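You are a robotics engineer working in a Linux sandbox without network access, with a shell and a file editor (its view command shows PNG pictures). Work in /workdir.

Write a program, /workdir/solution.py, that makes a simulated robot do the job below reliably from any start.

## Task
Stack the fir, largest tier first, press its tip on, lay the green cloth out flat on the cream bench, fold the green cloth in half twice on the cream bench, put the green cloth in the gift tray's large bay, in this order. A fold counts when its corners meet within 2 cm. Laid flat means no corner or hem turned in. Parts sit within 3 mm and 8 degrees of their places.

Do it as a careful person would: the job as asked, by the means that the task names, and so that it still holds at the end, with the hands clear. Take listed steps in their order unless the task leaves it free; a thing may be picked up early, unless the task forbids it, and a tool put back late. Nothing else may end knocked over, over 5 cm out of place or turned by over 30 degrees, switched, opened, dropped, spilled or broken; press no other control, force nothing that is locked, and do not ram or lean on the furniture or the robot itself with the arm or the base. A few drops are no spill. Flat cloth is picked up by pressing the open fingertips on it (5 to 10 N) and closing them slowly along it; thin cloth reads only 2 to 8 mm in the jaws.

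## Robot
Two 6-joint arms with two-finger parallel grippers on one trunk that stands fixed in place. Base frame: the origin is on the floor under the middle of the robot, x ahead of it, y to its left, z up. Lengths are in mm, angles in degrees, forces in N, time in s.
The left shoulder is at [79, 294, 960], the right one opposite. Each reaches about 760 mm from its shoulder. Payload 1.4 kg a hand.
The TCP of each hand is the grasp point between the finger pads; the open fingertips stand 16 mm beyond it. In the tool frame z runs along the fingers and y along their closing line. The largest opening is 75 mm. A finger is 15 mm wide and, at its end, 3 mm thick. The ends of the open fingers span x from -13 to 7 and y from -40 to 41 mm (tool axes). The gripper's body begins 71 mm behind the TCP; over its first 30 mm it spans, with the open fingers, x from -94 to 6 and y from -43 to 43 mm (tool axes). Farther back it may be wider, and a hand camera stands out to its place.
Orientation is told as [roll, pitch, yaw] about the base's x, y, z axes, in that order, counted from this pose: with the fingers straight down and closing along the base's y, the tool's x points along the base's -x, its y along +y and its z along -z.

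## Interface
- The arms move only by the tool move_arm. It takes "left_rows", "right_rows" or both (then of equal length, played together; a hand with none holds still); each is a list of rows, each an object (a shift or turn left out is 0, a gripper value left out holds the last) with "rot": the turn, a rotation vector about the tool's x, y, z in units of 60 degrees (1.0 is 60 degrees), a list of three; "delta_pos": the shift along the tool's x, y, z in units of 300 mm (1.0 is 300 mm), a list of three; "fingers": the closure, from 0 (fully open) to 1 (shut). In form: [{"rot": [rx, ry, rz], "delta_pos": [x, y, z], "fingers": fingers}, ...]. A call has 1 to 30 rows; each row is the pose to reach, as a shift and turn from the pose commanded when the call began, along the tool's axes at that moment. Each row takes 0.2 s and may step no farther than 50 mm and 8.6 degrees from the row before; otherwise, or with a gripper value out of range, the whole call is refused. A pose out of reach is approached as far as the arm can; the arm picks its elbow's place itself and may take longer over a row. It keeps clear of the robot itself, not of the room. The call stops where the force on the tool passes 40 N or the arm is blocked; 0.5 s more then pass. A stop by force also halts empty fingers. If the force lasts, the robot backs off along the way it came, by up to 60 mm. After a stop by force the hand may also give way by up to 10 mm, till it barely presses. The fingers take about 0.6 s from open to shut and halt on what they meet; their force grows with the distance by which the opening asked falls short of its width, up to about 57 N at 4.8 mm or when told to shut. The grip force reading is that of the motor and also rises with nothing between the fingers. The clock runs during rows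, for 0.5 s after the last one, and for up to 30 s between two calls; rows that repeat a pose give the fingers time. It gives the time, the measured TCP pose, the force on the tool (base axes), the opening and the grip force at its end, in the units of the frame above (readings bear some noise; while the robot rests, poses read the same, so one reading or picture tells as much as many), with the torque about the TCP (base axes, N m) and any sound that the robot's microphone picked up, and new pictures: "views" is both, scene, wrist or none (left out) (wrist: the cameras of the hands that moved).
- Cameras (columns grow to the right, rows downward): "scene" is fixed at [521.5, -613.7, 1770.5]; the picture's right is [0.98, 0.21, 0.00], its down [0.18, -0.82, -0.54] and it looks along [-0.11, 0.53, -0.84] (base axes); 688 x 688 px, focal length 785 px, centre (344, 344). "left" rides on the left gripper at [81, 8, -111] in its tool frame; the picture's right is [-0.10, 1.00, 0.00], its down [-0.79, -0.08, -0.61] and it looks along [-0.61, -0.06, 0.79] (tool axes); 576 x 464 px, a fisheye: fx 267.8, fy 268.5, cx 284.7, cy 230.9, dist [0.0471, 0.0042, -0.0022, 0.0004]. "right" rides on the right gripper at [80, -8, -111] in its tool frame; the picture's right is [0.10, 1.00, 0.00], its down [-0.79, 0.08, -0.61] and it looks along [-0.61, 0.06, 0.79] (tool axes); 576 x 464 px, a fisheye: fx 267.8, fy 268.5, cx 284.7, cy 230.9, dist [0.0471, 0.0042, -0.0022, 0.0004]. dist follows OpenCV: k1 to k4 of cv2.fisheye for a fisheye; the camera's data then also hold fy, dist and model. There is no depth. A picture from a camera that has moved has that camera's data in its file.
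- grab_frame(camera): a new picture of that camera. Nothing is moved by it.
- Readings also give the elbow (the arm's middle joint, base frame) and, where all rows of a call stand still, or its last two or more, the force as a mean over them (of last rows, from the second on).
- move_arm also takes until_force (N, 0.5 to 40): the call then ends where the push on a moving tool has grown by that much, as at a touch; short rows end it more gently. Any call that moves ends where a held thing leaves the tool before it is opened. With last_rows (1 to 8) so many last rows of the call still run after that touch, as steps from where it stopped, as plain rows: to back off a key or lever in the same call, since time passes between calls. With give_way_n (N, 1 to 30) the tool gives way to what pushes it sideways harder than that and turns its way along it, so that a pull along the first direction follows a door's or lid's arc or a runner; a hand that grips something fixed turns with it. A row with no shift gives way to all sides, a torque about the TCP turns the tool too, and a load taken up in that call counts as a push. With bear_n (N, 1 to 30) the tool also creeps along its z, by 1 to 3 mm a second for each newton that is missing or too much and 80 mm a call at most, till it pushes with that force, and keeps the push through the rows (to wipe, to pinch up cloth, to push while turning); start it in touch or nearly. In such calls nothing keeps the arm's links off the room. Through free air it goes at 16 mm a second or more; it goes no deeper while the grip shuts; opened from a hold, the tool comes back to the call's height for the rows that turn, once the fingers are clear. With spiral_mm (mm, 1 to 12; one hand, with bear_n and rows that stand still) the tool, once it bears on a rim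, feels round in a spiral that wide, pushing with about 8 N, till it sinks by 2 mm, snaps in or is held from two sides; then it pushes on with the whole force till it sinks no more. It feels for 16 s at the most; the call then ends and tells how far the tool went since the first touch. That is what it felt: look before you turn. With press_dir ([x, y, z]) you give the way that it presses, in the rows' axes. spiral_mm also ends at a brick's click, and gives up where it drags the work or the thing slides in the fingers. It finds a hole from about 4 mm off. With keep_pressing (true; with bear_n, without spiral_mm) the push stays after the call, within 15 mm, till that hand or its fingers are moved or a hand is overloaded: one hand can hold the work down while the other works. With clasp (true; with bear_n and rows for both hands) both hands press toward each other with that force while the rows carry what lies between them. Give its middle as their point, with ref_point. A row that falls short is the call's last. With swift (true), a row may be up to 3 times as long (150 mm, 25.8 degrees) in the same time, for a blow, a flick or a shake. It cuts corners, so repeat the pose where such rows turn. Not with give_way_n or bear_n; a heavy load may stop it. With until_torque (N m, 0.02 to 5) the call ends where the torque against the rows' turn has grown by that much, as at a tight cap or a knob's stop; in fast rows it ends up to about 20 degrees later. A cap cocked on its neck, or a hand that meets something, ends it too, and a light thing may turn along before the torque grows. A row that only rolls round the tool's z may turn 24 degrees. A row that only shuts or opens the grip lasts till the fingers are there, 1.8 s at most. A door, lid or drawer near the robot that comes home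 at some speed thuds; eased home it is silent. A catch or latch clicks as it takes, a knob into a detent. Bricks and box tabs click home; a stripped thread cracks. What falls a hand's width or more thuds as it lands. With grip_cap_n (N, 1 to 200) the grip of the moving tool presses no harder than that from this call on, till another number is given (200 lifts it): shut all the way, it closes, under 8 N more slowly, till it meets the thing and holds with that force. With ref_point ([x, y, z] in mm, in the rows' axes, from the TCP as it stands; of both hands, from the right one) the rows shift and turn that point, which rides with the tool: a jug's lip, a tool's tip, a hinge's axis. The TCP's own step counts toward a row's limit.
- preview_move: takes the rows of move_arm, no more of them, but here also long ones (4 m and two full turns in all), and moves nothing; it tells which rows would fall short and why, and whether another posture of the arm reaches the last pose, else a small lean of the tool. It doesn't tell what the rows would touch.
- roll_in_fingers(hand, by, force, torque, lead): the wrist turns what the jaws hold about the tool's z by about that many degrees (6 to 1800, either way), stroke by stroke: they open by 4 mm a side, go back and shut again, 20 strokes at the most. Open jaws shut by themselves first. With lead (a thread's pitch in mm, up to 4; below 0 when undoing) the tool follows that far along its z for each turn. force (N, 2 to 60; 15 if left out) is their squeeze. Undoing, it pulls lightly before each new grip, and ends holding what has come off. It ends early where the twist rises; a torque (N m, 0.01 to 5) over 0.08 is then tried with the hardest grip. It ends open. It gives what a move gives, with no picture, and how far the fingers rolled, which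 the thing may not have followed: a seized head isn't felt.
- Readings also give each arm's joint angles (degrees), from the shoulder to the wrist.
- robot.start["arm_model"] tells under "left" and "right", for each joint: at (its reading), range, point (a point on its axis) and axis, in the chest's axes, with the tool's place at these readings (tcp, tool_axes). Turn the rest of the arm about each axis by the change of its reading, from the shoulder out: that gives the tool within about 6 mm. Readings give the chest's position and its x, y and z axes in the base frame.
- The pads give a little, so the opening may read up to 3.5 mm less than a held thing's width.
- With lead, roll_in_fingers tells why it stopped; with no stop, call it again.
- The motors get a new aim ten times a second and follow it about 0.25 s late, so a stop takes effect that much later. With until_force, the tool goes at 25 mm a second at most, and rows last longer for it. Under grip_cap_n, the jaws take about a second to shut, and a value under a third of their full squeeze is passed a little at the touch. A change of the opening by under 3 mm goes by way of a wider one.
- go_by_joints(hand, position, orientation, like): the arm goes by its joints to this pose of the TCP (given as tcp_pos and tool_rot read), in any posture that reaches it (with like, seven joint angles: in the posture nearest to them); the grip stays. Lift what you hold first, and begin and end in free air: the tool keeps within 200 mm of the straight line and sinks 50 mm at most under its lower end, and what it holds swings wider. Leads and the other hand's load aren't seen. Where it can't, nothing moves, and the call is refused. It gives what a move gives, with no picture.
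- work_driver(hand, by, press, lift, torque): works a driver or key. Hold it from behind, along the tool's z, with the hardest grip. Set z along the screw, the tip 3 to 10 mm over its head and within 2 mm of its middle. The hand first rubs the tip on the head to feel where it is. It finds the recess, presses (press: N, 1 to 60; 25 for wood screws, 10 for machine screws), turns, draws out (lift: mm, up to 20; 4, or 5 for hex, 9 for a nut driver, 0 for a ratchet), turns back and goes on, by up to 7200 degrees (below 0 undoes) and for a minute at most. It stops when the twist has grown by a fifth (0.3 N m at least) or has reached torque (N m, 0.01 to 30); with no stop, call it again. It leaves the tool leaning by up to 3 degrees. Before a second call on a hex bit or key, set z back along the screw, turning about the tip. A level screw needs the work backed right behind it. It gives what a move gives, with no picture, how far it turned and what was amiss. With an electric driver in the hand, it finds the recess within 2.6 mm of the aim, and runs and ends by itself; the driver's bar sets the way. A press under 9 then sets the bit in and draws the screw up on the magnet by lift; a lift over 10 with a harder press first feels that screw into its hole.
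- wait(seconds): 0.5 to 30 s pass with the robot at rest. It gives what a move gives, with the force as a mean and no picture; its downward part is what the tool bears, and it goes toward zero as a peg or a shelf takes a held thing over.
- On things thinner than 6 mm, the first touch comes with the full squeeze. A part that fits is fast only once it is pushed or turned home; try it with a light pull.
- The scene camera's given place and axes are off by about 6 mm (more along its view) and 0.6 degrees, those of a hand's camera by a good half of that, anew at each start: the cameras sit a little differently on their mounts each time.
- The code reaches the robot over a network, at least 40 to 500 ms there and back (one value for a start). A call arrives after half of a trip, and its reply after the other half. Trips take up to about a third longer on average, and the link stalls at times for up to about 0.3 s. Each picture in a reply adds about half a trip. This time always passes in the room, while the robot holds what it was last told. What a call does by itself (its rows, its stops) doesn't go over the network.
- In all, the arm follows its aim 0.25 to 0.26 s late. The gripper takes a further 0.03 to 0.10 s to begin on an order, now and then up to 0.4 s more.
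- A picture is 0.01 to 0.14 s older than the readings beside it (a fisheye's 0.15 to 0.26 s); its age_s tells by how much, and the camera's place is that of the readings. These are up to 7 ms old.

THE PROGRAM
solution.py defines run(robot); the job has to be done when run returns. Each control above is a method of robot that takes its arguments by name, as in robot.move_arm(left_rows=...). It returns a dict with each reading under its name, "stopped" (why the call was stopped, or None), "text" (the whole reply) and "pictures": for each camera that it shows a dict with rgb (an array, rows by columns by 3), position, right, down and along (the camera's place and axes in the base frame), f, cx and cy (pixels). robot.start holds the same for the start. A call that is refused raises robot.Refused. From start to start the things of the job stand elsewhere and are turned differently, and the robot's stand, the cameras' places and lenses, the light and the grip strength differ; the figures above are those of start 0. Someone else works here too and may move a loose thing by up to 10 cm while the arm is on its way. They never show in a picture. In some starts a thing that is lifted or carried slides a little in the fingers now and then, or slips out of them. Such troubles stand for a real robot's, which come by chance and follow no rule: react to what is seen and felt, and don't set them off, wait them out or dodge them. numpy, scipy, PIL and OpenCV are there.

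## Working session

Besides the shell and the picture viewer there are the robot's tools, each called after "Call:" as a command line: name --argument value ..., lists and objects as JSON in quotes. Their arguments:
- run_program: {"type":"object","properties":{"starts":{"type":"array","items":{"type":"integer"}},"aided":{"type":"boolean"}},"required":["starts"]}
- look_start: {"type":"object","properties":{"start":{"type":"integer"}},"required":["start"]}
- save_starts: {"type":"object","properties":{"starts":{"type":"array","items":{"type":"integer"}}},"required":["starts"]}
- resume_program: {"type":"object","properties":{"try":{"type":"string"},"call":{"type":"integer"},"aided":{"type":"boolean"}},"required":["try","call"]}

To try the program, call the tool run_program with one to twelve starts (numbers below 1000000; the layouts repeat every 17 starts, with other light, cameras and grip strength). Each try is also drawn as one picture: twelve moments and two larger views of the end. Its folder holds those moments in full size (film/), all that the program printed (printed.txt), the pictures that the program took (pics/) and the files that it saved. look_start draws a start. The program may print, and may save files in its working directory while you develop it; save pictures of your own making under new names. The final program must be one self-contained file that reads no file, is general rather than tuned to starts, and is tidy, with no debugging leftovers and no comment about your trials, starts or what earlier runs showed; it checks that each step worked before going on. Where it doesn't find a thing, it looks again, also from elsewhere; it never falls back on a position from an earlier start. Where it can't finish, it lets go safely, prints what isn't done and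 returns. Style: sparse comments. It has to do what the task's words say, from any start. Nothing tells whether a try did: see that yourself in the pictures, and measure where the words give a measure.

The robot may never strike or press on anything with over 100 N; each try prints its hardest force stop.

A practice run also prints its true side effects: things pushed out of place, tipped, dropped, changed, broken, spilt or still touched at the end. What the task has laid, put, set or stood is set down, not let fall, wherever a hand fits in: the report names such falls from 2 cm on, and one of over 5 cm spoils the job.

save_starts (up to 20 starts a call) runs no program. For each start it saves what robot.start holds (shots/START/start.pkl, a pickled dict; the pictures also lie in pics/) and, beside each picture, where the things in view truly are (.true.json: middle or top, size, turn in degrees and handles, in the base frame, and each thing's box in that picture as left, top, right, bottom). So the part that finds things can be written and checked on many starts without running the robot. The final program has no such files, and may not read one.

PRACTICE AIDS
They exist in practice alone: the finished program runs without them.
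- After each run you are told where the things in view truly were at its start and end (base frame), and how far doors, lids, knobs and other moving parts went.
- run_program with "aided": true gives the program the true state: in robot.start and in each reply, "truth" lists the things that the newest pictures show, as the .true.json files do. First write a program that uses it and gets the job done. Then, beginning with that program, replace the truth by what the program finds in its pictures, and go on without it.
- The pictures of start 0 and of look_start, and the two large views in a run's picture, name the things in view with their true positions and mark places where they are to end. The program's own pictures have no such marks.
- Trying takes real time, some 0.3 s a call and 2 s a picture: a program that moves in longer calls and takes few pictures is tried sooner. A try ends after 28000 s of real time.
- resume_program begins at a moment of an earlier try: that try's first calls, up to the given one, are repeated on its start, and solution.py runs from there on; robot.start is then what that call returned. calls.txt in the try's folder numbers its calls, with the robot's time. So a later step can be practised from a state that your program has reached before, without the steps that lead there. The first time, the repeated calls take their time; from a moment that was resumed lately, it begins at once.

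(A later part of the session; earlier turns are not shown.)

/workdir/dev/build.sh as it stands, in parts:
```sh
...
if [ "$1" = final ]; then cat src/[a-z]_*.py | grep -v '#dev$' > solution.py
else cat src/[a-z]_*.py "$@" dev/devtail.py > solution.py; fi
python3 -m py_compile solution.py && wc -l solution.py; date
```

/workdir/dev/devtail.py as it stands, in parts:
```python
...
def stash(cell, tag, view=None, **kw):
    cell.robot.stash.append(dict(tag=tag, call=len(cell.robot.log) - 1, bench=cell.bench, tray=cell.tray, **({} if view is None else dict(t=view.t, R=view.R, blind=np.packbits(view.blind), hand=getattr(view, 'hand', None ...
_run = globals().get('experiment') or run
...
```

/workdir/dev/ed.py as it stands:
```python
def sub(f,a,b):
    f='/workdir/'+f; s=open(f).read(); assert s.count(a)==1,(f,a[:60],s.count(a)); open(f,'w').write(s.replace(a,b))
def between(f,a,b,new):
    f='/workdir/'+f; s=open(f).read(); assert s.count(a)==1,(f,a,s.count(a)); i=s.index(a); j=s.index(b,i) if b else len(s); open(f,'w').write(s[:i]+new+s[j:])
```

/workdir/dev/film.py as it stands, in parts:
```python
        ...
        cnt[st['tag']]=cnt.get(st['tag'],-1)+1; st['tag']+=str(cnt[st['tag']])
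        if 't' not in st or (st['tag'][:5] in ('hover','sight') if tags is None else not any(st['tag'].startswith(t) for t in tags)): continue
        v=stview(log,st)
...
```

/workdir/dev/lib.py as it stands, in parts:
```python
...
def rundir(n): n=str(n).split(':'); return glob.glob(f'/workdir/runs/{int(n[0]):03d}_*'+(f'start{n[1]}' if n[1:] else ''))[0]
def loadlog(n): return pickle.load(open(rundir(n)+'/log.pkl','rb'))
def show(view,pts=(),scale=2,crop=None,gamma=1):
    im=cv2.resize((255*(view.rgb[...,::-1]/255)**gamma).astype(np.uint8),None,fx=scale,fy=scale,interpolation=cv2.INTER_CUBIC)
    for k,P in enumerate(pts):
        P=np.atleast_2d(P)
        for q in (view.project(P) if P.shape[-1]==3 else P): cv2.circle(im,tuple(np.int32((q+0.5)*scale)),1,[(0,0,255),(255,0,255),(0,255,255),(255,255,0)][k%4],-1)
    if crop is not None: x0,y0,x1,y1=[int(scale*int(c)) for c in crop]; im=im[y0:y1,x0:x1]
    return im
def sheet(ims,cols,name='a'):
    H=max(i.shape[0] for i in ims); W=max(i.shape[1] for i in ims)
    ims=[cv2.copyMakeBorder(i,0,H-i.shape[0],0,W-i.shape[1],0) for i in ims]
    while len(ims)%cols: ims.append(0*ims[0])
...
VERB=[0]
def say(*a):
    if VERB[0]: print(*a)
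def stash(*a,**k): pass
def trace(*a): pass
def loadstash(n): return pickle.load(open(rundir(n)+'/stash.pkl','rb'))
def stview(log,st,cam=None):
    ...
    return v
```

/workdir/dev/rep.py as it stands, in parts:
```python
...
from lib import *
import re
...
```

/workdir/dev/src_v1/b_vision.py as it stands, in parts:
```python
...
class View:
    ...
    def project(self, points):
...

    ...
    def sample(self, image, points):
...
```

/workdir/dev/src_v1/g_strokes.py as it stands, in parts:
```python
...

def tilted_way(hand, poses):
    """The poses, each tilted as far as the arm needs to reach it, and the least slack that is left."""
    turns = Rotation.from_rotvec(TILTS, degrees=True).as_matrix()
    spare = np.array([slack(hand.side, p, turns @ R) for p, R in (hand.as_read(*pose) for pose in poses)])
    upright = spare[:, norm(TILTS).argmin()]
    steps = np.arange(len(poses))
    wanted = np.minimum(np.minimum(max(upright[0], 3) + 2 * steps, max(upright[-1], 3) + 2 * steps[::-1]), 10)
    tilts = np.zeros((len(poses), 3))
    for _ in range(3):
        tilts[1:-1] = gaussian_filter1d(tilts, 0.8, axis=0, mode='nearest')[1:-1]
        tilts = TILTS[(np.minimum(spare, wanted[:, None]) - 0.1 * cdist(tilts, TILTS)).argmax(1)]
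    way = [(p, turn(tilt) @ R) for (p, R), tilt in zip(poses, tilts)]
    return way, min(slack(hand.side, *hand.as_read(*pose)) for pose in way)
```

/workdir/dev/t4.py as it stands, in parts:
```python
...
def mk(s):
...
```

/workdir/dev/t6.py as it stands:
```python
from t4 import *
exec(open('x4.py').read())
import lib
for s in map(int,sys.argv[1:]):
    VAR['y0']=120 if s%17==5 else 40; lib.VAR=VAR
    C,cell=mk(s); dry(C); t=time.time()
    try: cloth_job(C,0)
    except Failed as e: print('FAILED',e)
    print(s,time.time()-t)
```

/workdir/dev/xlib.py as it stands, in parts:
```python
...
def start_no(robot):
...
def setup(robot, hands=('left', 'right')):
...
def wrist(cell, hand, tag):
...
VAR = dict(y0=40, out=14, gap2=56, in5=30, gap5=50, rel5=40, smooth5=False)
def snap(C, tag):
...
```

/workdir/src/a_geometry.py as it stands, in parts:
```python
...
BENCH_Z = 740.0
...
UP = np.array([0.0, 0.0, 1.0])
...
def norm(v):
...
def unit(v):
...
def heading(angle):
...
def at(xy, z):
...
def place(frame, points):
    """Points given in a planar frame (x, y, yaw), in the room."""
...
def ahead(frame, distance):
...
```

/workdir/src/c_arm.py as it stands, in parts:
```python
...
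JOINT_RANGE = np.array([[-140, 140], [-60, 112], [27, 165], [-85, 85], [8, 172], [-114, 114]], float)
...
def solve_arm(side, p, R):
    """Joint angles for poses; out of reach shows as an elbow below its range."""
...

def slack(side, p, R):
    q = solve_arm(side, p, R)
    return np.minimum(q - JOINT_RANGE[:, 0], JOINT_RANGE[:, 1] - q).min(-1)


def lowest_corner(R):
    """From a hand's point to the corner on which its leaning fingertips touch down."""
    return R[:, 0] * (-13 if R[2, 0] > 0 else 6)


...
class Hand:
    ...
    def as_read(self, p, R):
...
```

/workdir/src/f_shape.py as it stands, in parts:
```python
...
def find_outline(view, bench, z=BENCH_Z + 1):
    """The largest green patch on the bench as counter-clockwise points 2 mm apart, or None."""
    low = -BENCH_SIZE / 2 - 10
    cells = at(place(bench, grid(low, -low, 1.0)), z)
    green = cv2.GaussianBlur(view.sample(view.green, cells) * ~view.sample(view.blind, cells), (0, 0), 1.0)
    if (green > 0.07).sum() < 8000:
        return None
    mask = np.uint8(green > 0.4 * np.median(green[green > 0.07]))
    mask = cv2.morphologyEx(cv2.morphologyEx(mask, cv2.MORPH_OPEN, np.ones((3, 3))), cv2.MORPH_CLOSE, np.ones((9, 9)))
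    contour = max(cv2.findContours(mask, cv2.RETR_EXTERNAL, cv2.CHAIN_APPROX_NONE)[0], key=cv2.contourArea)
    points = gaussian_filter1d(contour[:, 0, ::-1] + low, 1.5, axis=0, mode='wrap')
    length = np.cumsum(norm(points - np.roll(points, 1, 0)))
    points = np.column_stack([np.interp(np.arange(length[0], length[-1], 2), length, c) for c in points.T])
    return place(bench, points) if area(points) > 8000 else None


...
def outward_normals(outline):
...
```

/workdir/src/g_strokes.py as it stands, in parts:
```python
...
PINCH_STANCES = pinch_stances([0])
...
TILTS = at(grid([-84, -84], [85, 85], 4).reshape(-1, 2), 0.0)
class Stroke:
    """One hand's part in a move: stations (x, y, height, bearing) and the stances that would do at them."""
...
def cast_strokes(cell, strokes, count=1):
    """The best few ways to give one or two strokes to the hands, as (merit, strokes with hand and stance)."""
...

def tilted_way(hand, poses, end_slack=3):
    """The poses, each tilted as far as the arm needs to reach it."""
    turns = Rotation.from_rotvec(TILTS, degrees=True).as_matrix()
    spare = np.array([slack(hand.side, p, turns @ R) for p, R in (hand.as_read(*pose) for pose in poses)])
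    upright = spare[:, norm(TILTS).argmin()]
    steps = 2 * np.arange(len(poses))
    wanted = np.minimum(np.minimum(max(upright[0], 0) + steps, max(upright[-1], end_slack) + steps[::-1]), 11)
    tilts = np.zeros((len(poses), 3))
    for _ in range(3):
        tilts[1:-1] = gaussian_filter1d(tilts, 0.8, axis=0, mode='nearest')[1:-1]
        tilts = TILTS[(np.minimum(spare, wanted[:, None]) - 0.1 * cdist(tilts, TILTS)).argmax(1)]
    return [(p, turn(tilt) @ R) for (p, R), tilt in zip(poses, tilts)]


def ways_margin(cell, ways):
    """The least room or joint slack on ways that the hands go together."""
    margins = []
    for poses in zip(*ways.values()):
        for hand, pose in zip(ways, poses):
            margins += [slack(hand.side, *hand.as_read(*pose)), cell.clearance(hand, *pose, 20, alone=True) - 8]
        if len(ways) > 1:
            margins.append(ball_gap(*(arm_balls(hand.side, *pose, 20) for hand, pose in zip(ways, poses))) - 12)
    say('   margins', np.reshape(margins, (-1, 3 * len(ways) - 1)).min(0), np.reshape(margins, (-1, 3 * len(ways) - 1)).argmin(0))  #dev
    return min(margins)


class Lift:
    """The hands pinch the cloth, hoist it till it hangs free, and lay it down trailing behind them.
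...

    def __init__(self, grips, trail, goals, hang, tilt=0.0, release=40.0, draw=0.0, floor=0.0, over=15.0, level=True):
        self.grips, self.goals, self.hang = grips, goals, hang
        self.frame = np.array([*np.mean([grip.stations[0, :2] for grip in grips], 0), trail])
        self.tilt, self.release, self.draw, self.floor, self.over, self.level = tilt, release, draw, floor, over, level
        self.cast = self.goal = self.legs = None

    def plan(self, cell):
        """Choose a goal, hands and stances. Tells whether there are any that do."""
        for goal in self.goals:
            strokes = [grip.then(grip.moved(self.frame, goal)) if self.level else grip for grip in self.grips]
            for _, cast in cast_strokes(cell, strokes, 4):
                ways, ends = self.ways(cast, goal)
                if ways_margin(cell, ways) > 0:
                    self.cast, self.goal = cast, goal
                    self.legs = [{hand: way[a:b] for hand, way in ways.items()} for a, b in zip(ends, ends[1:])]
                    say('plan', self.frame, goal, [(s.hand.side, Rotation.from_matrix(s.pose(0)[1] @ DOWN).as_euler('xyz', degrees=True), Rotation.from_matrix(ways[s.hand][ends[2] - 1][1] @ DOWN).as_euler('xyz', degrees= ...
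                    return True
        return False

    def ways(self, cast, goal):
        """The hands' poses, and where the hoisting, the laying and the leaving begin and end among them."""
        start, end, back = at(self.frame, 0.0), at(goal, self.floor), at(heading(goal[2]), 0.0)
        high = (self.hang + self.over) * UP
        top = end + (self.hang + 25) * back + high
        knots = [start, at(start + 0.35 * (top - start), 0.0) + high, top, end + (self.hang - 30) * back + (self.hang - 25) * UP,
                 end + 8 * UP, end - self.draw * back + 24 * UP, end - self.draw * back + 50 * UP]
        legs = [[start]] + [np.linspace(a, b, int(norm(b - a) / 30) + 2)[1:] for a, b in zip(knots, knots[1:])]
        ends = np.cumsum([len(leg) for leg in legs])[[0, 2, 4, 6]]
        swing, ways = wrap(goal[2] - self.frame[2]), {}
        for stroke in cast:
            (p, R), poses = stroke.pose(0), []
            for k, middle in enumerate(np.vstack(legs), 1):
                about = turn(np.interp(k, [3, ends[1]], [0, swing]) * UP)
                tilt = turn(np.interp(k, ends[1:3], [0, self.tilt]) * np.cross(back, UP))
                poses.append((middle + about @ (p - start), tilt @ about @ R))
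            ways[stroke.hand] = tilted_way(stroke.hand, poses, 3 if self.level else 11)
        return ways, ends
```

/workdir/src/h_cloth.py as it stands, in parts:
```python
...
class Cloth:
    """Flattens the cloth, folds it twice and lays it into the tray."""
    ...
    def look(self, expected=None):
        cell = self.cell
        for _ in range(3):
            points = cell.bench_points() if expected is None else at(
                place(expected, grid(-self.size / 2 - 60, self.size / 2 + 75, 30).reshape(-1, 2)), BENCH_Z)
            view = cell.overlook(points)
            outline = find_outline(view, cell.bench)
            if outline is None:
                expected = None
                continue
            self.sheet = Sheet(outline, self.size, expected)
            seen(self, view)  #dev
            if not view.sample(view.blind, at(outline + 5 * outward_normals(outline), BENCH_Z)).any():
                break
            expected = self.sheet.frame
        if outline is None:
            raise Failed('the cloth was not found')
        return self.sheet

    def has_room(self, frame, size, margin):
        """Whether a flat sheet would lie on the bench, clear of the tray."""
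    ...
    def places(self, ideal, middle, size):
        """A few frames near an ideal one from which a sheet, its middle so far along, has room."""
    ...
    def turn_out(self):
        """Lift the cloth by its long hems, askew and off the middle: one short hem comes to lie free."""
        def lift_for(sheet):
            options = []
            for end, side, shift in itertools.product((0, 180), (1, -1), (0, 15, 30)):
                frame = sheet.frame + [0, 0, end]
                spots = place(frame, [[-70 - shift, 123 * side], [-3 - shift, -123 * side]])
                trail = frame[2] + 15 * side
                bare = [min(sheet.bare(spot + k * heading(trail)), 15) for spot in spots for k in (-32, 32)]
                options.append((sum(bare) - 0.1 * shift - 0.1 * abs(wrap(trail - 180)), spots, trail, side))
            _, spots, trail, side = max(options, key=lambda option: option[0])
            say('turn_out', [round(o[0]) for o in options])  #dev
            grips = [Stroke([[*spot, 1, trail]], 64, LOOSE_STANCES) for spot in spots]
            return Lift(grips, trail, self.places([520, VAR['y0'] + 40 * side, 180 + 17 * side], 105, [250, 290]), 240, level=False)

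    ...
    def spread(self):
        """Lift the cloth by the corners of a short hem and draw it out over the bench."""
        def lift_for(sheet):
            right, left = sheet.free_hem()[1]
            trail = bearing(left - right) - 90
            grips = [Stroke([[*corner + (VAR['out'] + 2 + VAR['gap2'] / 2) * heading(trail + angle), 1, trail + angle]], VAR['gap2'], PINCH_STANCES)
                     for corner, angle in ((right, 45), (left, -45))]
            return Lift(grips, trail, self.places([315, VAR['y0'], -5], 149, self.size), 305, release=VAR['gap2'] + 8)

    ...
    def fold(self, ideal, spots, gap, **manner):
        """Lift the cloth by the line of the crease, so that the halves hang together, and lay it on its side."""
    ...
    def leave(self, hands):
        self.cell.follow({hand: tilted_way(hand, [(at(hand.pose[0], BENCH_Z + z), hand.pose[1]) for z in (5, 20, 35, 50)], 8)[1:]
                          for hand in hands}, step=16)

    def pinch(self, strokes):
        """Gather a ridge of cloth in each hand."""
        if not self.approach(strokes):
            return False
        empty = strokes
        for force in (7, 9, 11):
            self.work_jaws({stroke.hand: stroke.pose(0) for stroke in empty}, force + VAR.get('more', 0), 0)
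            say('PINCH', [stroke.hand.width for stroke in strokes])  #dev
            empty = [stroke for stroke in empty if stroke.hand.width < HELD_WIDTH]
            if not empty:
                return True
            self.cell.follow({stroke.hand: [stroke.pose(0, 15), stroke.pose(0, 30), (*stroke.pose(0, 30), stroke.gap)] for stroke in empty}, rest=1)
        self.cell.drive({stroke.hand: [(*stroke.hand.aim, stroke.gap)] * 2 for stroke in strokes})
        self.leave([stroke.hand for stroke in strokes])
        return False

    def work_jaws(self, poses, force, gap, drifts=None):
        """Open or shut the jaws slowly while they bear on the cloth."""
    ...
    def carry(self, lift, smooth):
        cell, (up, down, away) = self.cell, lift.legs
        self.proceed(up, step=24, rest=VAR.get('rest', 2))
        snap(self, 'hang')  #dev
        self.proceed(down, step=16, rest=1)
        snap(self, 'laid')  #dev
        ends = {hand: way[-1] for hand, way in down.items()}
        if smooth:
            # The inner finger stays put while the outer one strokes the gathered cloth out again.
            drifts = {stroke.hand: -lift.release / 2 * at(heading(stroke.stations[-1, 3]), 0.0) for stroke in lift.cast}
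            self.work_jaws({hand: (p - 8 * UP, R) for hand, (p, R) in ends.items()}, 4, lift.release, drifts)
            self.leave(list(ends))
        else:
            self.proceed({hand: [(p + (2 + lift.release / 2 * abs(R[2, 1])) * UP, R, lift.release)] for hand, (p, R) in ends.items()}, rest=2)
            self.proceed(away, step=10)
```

View /workdir/dev/a.jpg

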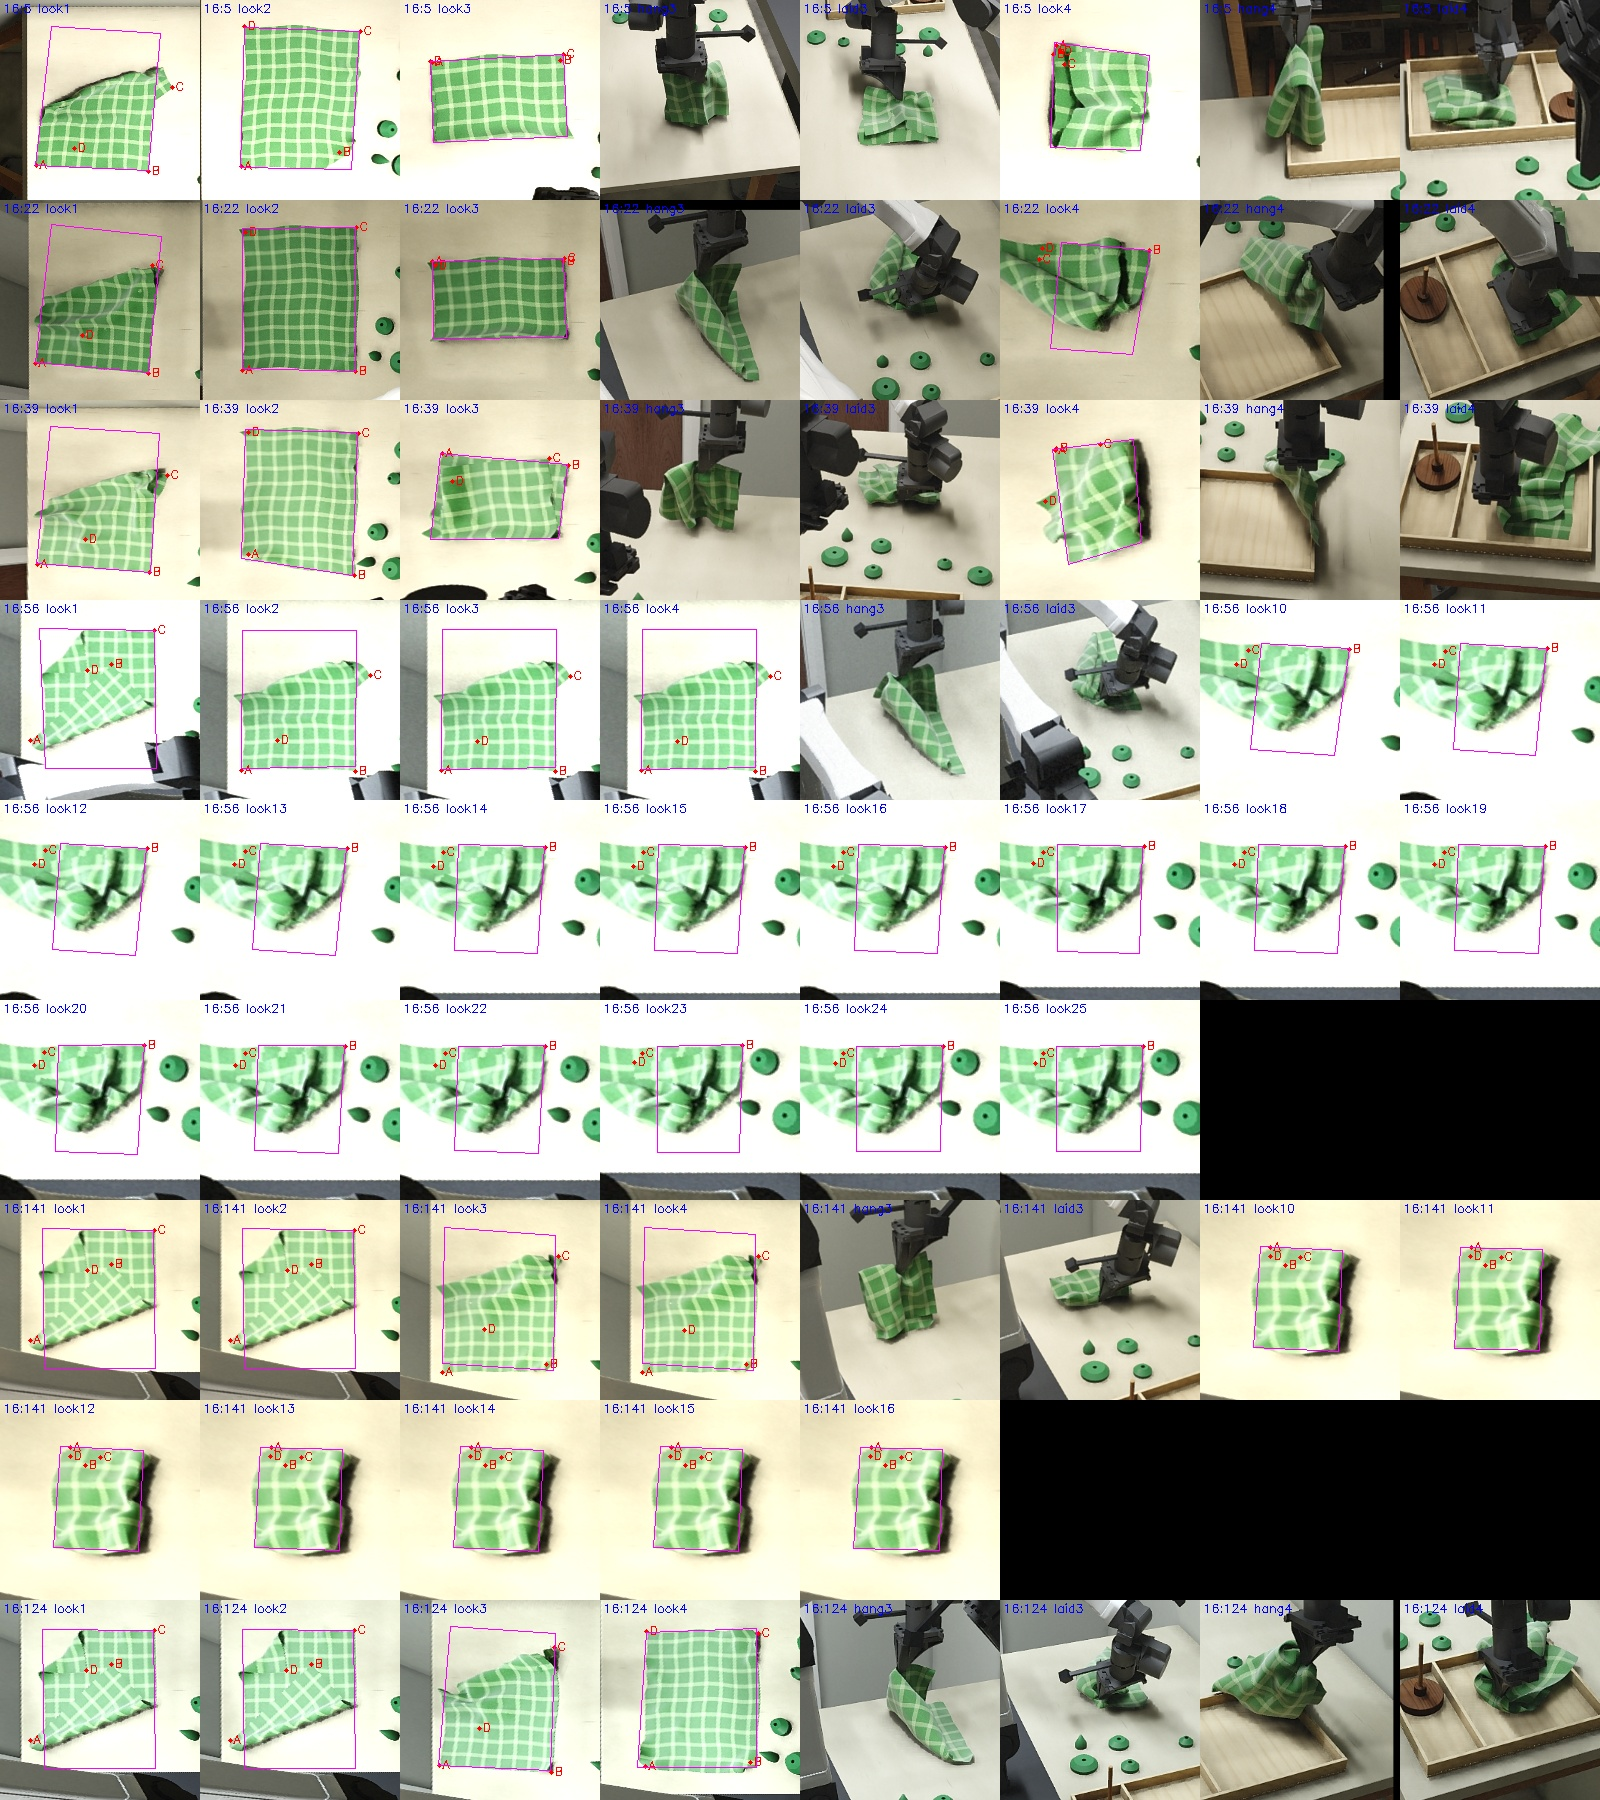

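```bash
cd /workdir/dev; python3 -m pip list 2>/dev/null | tail -n +3 | awk '{printf $1" "}'; which gcc g++ clang; echo; python3 - <<'E'
from lib import *
for n in (5,22,39,56,90,124,141,175,192):
    L=[l for l in open(rundir(f'16:{n}')+'/say.txt') if l.startswith('SNAP')]
    P=[np.array(eval(l[10:])) for l in L]
    sk=lambda P: 90-np.degrees(np.arccos(unit(P[0]-P[1]+P[3]-P[2])@unit(P[3]-P[0]+P[2]-P[1])))
    print(n,'spread hang z',P[2][:,2]-740,'laid z',P[3][:2,2]-740,'AB',int(norm(P[3][0]-P[3][1])),'| fold hang',P[4][0]-P[4][3],P[4][1]-P[4][2],'laid',P[5][0]-P[5][3],P[5][1]-P[5][2])
E
grep -A6 "^TRUE" ../runs/016_start73/say.txt | grep -v "^  \." | tail -12 | cut -c1-150; python3 - <<'E'
from lib import *
ims=[]
for n in (5,39,90,124,141,175):
    log=loadlog(f'16:{n}'); S=loadstash(f'16:{n}'); k=[i for i,s in enumerate(S) if s['tag']=='laid'][1]
    for s in [s for s in S[k:] if s['tag']=='hover'][:2]:
        ims.append(show(stview(log,s),scale=1,crop=(30,30,560,330),gamma=.8))
sheet(ims,3)
E
```

```text
5 spread hang z [326 299  21  10] laid z [32  1] AB 228 | fold hang [-19   5   3] [-23  13  13] laid [-3 -3 -1] [-14   5   0]
22 spread hang z [309 295   1  31] laid z [6 1] AB 236 | fold hang [-28  13 -13] [-18   4  -1] laid [  9   6 -17] [-5  3 -2]
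39 spread hang z [309 296  14  38] laid z [0 1] AB 232 | fold hang [-44  18 -43] [ -9 -15  -2] laid [63 22 -3] [-15 -44   0]
56 spread hang z [298 292  20   1] laid z [1 1] AB 243 | fold hang [-11  24  -5] [ -5  22 -25] laid [ 1 24 -2] [21 21  0]
90 spread hang z [300 306  36   1] laid z [4 1] AB 237 | fold hang [ 0  3 -4] [-20   6  -4] laid [ 1 -6 -1] [-3  4  0]
124 spread hang z [314 295  27  33] laid z [9 1] AB 204 | fold hang [-6 26  4] [-29  37 -34] laid [-7 25  1] [29 35  6]
141 spread hang z [301 311   1   9] laid z [10  1] AB 233 | fold hang [ -8 -24 -30] [-41   5  13] laid [ 26 -22   0] [-31  16   9]
175 spread hang z [295 296   2   1] laid z [1 1] AB 225 | fold hang [-32  19  15] [10 32 24] laid [-40  43   1] [-7 36 13]
192 spread hang z [295 304   8   1] laid z [1 1] AB 240 | fold hang [-17  25  19] [-25  29  -7] laid [-59  33   0] [-3 37  0]
--
TRUE [[276, 313, 741], [319, 58, 741], [555, -12, 741], [374, 218, 741]] 0.69 768.0
SHEET [475.4 162.8 179. ] [139, 64, 53, 25] [353. 283. 368. 290.] area 0.663
TRUE [[276, 313, 741], [319, 58, 741], [555, -12, 741], [374, 218, 741]] 0.69 768.0
SHEET [475.4 162.9 179. ] [139, 64, 53, 25] [353. 282. 368. 289.] area 0.663
TRUE [[276, 313, 741], [319, 58, 741], [555, -12, 741], [374, 218, 741]] 0.69 768.0
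Traceback (most recent call last):
  File "solution.py", line 1792, in run
    _run(spy)
    ~~~~^^^^^
  File "solution.py", line 1760, in experiment
    cell = setup(robot); C = Cloth(cell); C.look(); cloth_job(C, v)which: no gcc in (/usr/local/sbin:/usr/local/bin:/usr/sbin:/usr/bin:/sbin:/bin)
which: no g++ in (/usr/local/sbin:/usr/local/bin:/usr/sbin:/usr/bin:/sbin:/bin)
which: no clang in (/usr/local/sbin:/usr/local/bin:/usr/sbin:/usr/bin:/sbin:/bin)
```

View /workdir/dev/a.jpg

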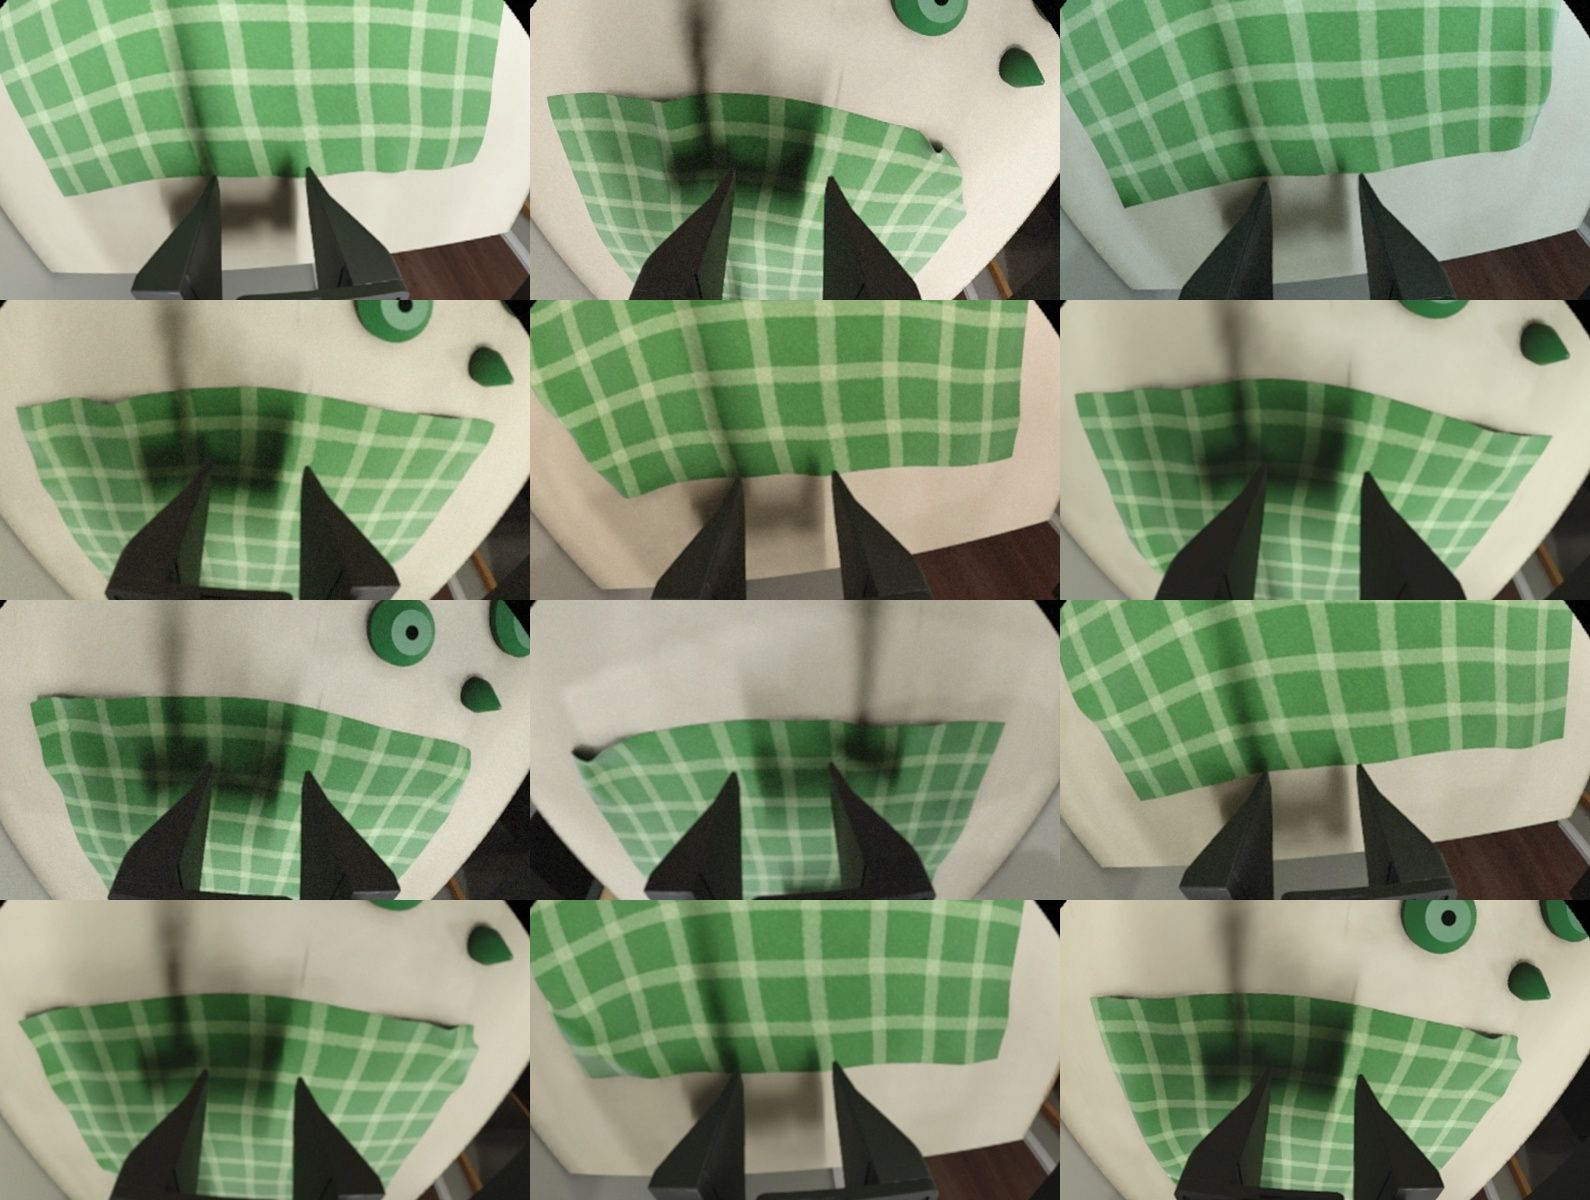

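```bash
cd /workdir/dev && python3 - <<'E'
from lib import *
ims=[]
for n,tag,k in (('15:5','pinch',0),('15:22','pinch',0),('15:22','open',0),('15:39','pinch',0),('15:39','open',0),('15:141','pinch',0),('15:141','open',0),('15:158','pinch',0),('15:158','open',0)):
    log=loadlog(n); S=[s for s in loadstash(n) if s['tag']==tag]
    if S: ims.append(show(stview(log,S[k]),scale=2,crop=(170,120,410,290),gamma=.7)); cv2.putText(ims[-1],n+tag,(3,12),0,.5,(0,0,255))
for n in (22,39,56,124,141,192):
    log=loadlog(f'16:{n}'); s=[s for s in loadstash(f'16:{n}') if s['tag']=='hang'][2]; v=stview(log,s)
    c=s['raw']*[1,1,.5]+[0,0,370]; q=v.project(c); h=190*v.f[0]/norm(c-v.t); W=480
    ims.append(cv2.warpAffine(show(v,scale=1,gamma=.7),np.array([[W/2/h,0,W/2-q[0]*W/2/h],[0,W/2/h,170-q[1]*W/2/h]]),(W,340),flags=cv2.INTER_CUBIC)); cv2.putText(ims[-1],str(n),(3,12),0,.5,(0,0,255))
sheet(ims,3)
E
```

```text
(no output)
```

View /workdir/dev/a.jpg

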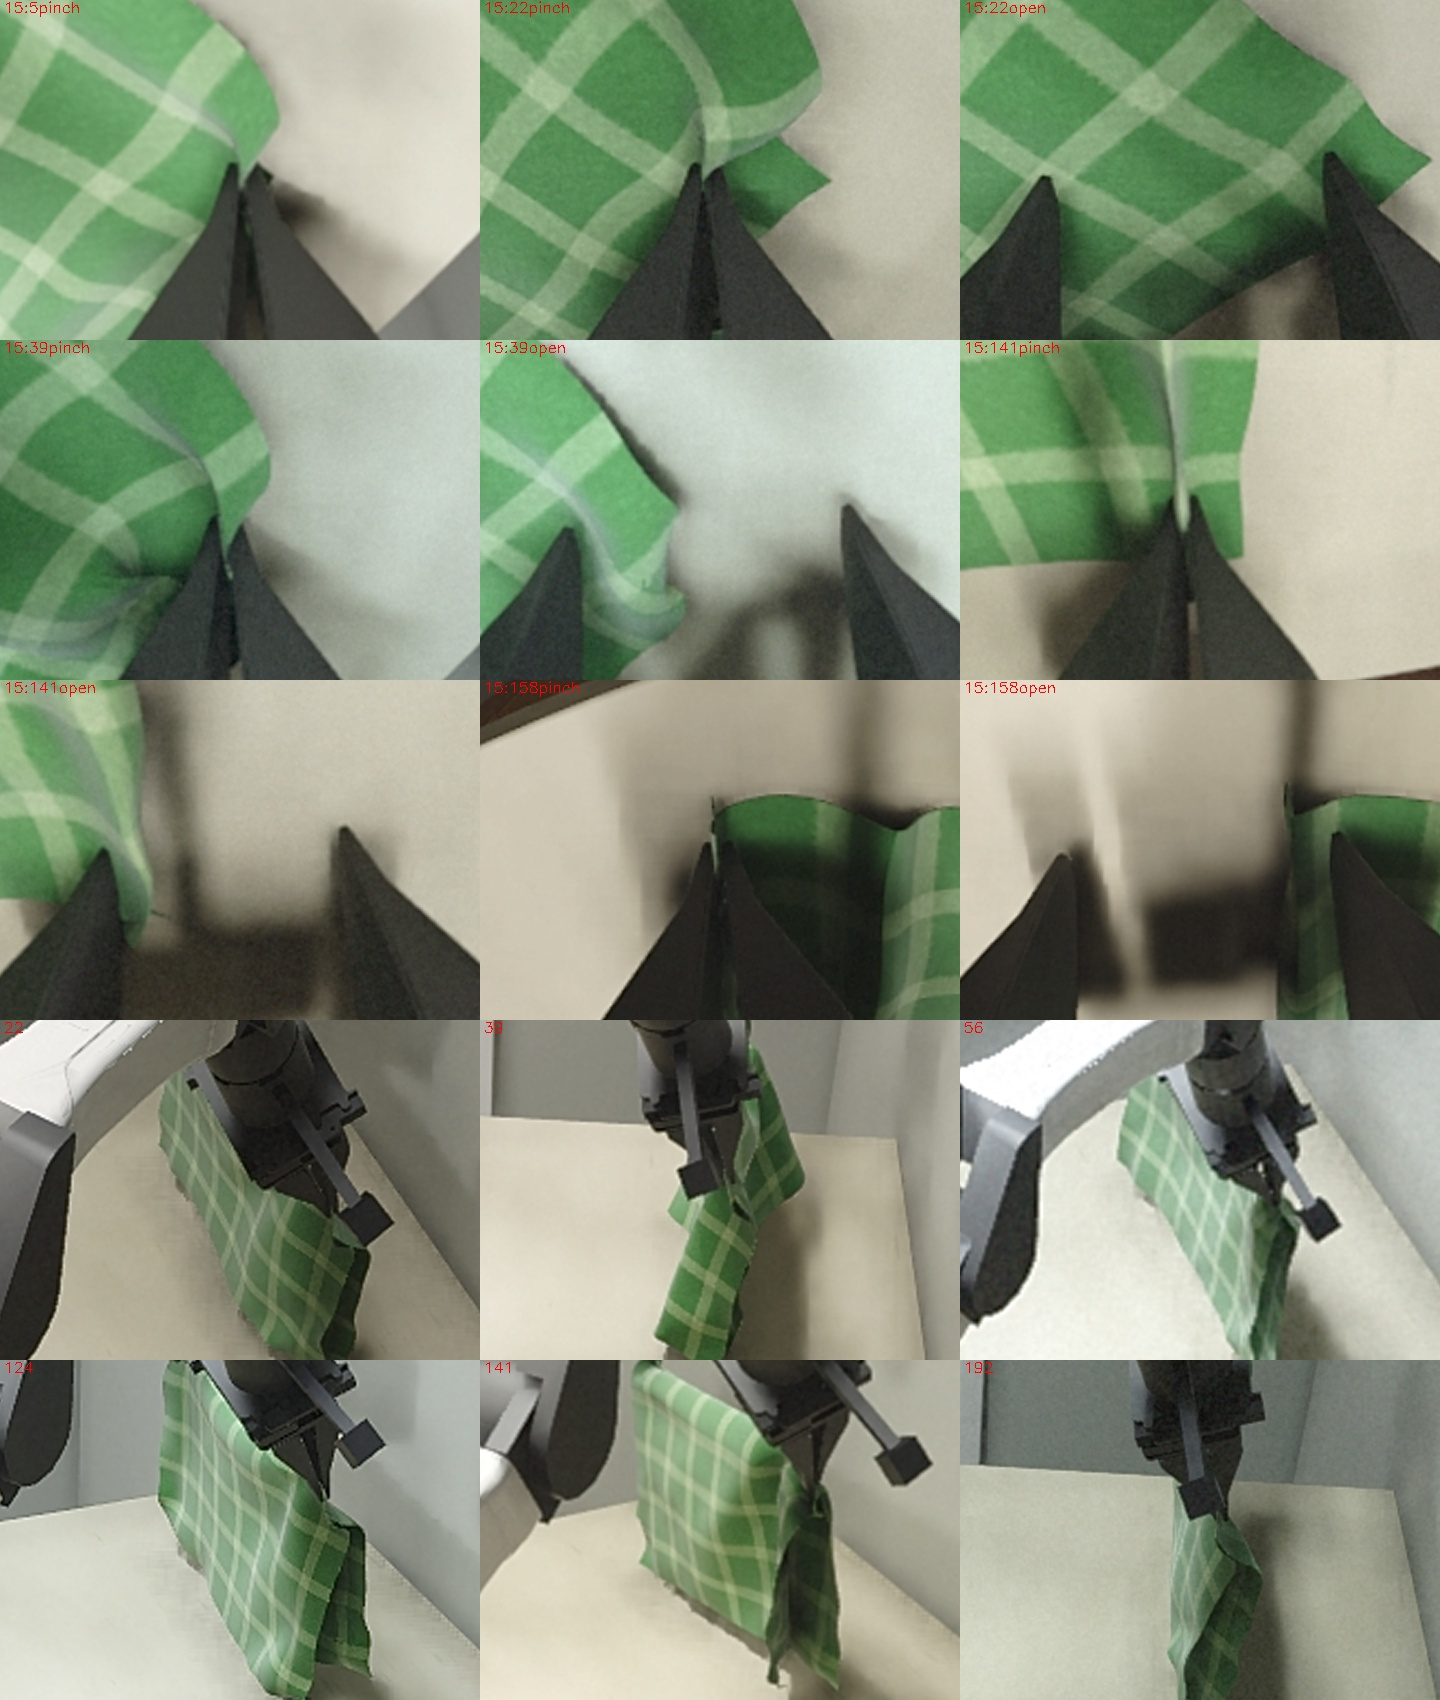

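```bash
cd /workdir/dev && python3 - <<'E'
from ed import *
sub('src/g_strokes.py','floor=0.0, over=15.0, level=True):','floor=0.0, over=40.0, level=True, low=8.0, taut=0.0):')
sub('src/g_strokes.py','        self.cast = self.goal = self.legs = None','        self.low, self.taut = low, taut\n        self.cast = self.goal = self.legs = None')
sub('src/g_strokes.py','end + 8 * UP, end - self.draw','end + self.low * UP, end - self.draw')
sub('src/g_strokes.py','top = end + (self.hang + 25) * back + high','top = end + (self.hang + 35) * back + high')
sub('src/g_strokes.py','middle + about @ (p - start), tilt','middle + about @ (p - start + np.interp(k, [2, 5], [0, self.taut / 2]) * at(unit(stroke.stations[0, :2] - start[:2]), 0.0)), tilt')
sub('src/h_cloth.py',"self.places([315, VAR['y0'], -5], 149, self.size), 305, release=VAR['gap2'] + 8)","self.places([332, VAR['y0'], -5], 149, self.size), 300, release=min(VAR['gap2'] + 8, 75), low=10 + VAR['tuck'])")
sub('src/h_cloth.py',"""        snap(self, 'hang')  #dev
""","""        snap(self, 'hang')  #dev
        for s in VAR.get('waits', ()): cell.robot.wait(seconds=s); snap(self, 'wait')  #dev
""")
between('src/h_cloth.py',"            drifts = {stroke.hand","            self.leave(list(ends))","""            inward = {stroke.hand: at(heading(stroke.stations[-1, 3]), 0.0) for stroke in lift.cast}
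            self.work_jaws({hand: (p - lift.low * UP + VAR['tuck'] * inward[hand], R) for hand, (p, R) in ends.items()}, 5, lift.release,
                           {hand: -(lift.release / 2 + VAR['tuck']) * inward[hand] for hand in ends})
            for hand in ends: wrist(cell, hand, 'open')  #dev
""")
sub('src/h_cloth.py',"""            if not empty:
""","""            if not empty:
                for stroke in strokes: wrist(self.cell, stroke.hand, 'pinch')  #dev
""")
sub('src/h_cloth.py',"""            if not view.sample(view.blind, at(outline + 5 * outward_normals(outline), BENCH_Z)).any():
                break
""","""            aimed = expected is not None and norm(self.sheet.frame[:2] - expected[:2]) < 50
            if aimed or not view.sample(view.blind, at(outline + 5 * outward_normals(outline), BENCH_Z)).any():
                break
""")
sub('src/f_shape.py',"view.sample(view.green, cells) * ~view.sample(view.blind, cells)","view.sample(view.green, cells)")
sub('src/h_cloth.py',"[520, VAR['y0'] + 40 * side, 180 + 17 * side]","[545, VAR['y0'] + 40 * side, 180 + 17 * side]")
sub('dev/film.py',"any(st['tag'].startswith(t) for t in tags)","any(t in (st['tag'],st['tag'].rstrip('0123456789'),st.get('step'),st.get('step','')+'.'+st['tag'].rstrip('0123456789')) for t in tags)")
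sub('dev/devtail.py',"dict(tag=tag, call=","dict(tag=tag, step=STEP[0], call=")
sub('dev/devtail.py',"def stash(","STEP = ['']\ndef step(name): STEP[0] = name; say('STEP', name)\ndef stash(")
sub('dev/lib.py',"def stash(*a,**k): pass","def stash(*a,**k): pass\ndef step(*a): say(*a)")
E
cat > x4.py <<'E'
def cloth_job(C, v):
    VAR.update(out=(28, 34)[v // 6], gap2=(66, 56)[v // 6], tuck=(0, 18)[v % 2])
    step('t'); VAR['waits'] = (); C.turn_out()
    VAR['waits'] = (3, 12) if v % 4 < 2 else ()
    step('s'); C.spread()
    step('f'); C.fold([400, VAR['y0'] - 30, 30], (0.076, 0.924), (60, 74, 67)[v % 3], tilt=25, release=16, draw=25, taut=(0, 10)[(v // 3) % 2])
    step('g'); VAR['waits'] = (); C.fold([380, VAR['y0'] - 60, -10], (0.11, 0.89), 74, tilt=25, release=20, draw=30)
def experiment(robot):
    v = (start_no(robot) - 5) // 17; VAR['y0'] = 110
    cell = setup(robot); C = Cloth(cell); C.look(); cloth_job(C, v)
E
sed -i 's/=120 if/=110 if/' t6.py; python3 t6.py 5 | sed 's/array//g; s/  */ /g' | cut -c1-200 | tail -12
```

```text
 margins [ 11.5 70.8 26.4 43.1 -16.7] [ 0 19 19 19 5]
 margins [ 3.9 73.4 18.5 33.1 -20.3] [22 0 21 19 3]
 margins [ 11.5 73.4 23.7 41.5 -20.5] [ 0 0 21 21 3]
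 margins [ 11. 73.4 16.6 66.1 -20.8] [12 0 10 0 2]
 margins [ 11.5 73.4 12.2 60.3 -16.7] [ 0 0 8 19 5]
 margins [ 4.4 61.9 15.5 24.6 -17.6] [21 21 20 20 5]
 place [469.3 120. 120. ] [429.3 120. 120. ] 17.4
SLIDE [-40. 0. 0.]
 margins [ 10.3 93.3 21.6 26.1 -10. ] [22 2 21 0 5]
 margins [11. 86.6 21.6 26.1 1.7] [ 2 1 21 0 3]
plan [429.3 120. -60. ] [380. 50. -10.] [('left', ([ 0., 10., 30.]), ([-25.3, 9.1, 75.7])), ('right', ([ 0., -40., 30.]), ([-31.3, -35.6, 99.5]))]
5 10.437590599060059
```

```bash
cd /workdir/dev && python3 - <<'E'
from ed import *
between('src/c_arm.py','def slack(','def lowest_corner','''def slack(side, p, R):
    """How far the joints are from their ends. The elbow counts half, as it turns fast near full stretch."""
    q = solve_arm(side, p, R)
    return (np.minimum(q - JOINT_RANGE[:, 0], JOINT_RANGE[:, 1] - q) * [1, 1, 0.5, 1, 1, 1]).min(-1)


''')
between('src/g_strokes.py','def tilted_way','    tilts = np.zeros','''def tilted_way(hand, poses):
    """The poses, each tilted as far as the arm needs to reach it."""
    turns = Rotation.from_rotvec(TILTS, degrees=True).as_matrix()
    spare = np.array([slack(hand.side, p, turns @ R) for p, R in (hand.as_read(*pose) for pose in poses)])
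    wanted = np.minimum(np.arange(len(poses)) + 1, 4.5)
''')
sub('src/g_strokes.py',', poses, 3 if self.level else 11)',', poses)')
sub('src/g_strokes.py','- 0.1 * cdist(tilts','- 0.05 * cdist(tilts')
sub('src/g_strokes.py','cast_strokes(cell, strokes, 4)','cast_strokes(cell, strokes, 8)')
sub('src/h_cloth.py','(5, 20, 35, 50)], 8)','(5, 20, 35, 50)])')
E
cat > t5.py <<'E'
from t4 import *
from multiprocessing import Pool
VERB[0]=0
C,cell=mk(15)
def f(a):
    x,y,yaw=a; goal=np.array(a,float); c=ahead(goal,80)
    g1=[Stroke([[*place([480,60,-5],[0,k]),1,-5]],64,PINCH_STANCES) for k in (-123,123)]
    tl=None
    for tilt,draw in ((35,30),(25,25),(15,20),(0,0)):
        if Lift(g1,-5,[goal],165,tilt=tilt,release=16,draw=draw).plan(cell): tl=tilt; break
    res=[]
    for dx in (-15,0,15):
        g2=[Stroke([[*place(c,[k,0])+[dx,0],1,yaw-90*np.sign(yaw)]],74,PINCH_STANCES) for k in (-70,70)]
        L=Lift(g2,yaw-90*np.sign(yaw),[np.array([370,0,0.])],130,tilt=25,release=20,draw=30)
        res.append([int(np.degrees(np.arcsin(-s.stance[2,0]))) for s in L.cast] if L.plan(cell) else None)
    return a,C.has_room(c,[180,290],10),tl,res
if __name__=='__main__':
    for r in Pool(2).map(f,[(x,y,yaw) for yaw in (-30,15,30,45,60,75) for x in (370,400,430) for y in ((80,) if yaw<0 else (0,60))]):
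        if r[2] is not None and any(r[3]): print(*r)
E
python3 t5.py
```

```text
(no output)
```

```bash
cd /workdir/dev && python3 - <<'E' | sed 's/array//g; s/  */ /g' | cut -c1-200 | head -30
from t5 import *
VERB[0]=1
print(f((400,60,30)))
print(f((370,60,45)))
E
```

```text
 margins [ 5.3 5. 4.5 1.4 18.5] [11 24 9 24 22]
plan [480. 60. -5.] [400. 60. 30.] [('right', ([ 0., -5., 85.]), ([-35.1, -4.1, 122.9])), ('left', ([ 0., 0., -95.]), ([ 35., 0., -60.]))]
((400, 60, 30), np.True_, 35, [None, None, None])
 margins [ 4.8 32.2 4.9 -31.7 18.2] [ 4 25 9 23 16]
 margins [ 4.7 22.3 4.9 -31.7 35.5] [ 6 25 9 23 23]
 margins [ 4.7 22.3 5.4 -24.4 24.3] [ 6 25 7 23 17]
 margins [ 4.8 32.2 8.2 -38.2 31.3] [ 4 25 8 23 16]
 margins [ 4.8 32.2 5.4 -24.4 10.8] [ 4 25 7 23 16]
 margins [ 4.6 31.1 8.2 -38.2 17.8] [ 9 25 8 23 16]
 margins [ 4.7 22.3 8.2 -38.2 48.9] [ 6 25 8 23 16]
 margins [ 4.6 10. 4.9 -31.7 40.9] [17 25 9 23 22]
 margins [ 4.5 42.9 4.9 -15.2 16.1] [13 24 9 23 17]
 margins [ 4.7 40.3 4.9 -15.2 31.5] [ 6 0 9 23 15]
 margins [ 4.7 40.3 5.4 -7.6 23.6] [ 6 0 7 23 18]
 margins [ 4.5 42.9 8.2 -23.2 29. ] [13 24 8 23 17]
 margins [ 4.5 42.9 5.4 -7.6 8.8] [13 24 7 23 17]
 margins [ 4.6 42.2 8.2 -23.2 15.6] [ 9 0 8 23 17]
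 margins [ 4.7 40.3 8.2 -23.2 43.8] [ 6 0 8 23 15]
 margins [ 4.7 36. 4.9 -15.2 40.7] [14 0 9 23 18]
 margins [ 4.5 43.2 4.9 1.6 15.6] [15 0 9 23 18]
plan [480. 60. -5.] [370. 60. 45.] [('right', ([ 0., -5., 85.]), ([-15.1, -4.8, 136.3])), ('left', ([ 0., 0., -95.]), ([ 15., 0., -45.]))]
((370, 60, 45), np.False_, 15, [None, None, None])
```

```bash
cd /workdir/dev && python3 - <<'E' | sed 's/array//g; s/  */ /g' | cut -c1-200 | head -40
from t5 import *
for r in Pool(2).map(f,[(x,y,yaw) for yaw in (55,70,85,100) for x in (430,455) for y in (-70,-20)]): print(*r)
E
```

```text
(430, -70, 55) False None [None, None, None]
(430, -20, 55) False None [None, None, None]
(455, -70, 55) False None [None, None, None]
(455, -20, 55) False None [None, None, None]
(430, -70, 70) False None [None, None, None]
(430, -20, 70) True None [None, None, None]
(455, -70, 70) False None [None, None, None]
(455, -20, 70) True None [None, None, None]
(430, -70, 85) True None [None, None, None]
(430, -20, 85) True None [None, None, None]
(455, -70, 85) True None [None, None, None]
(455, -20, 85) True None [None, None, None]
(430, -70, 100) False None [None, None, None]
(430, -20, 100) False None [None, None, None]
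(455, -70, 100) False None [None, None, None]
(455, -20, 100) True None [None, None, None]
```

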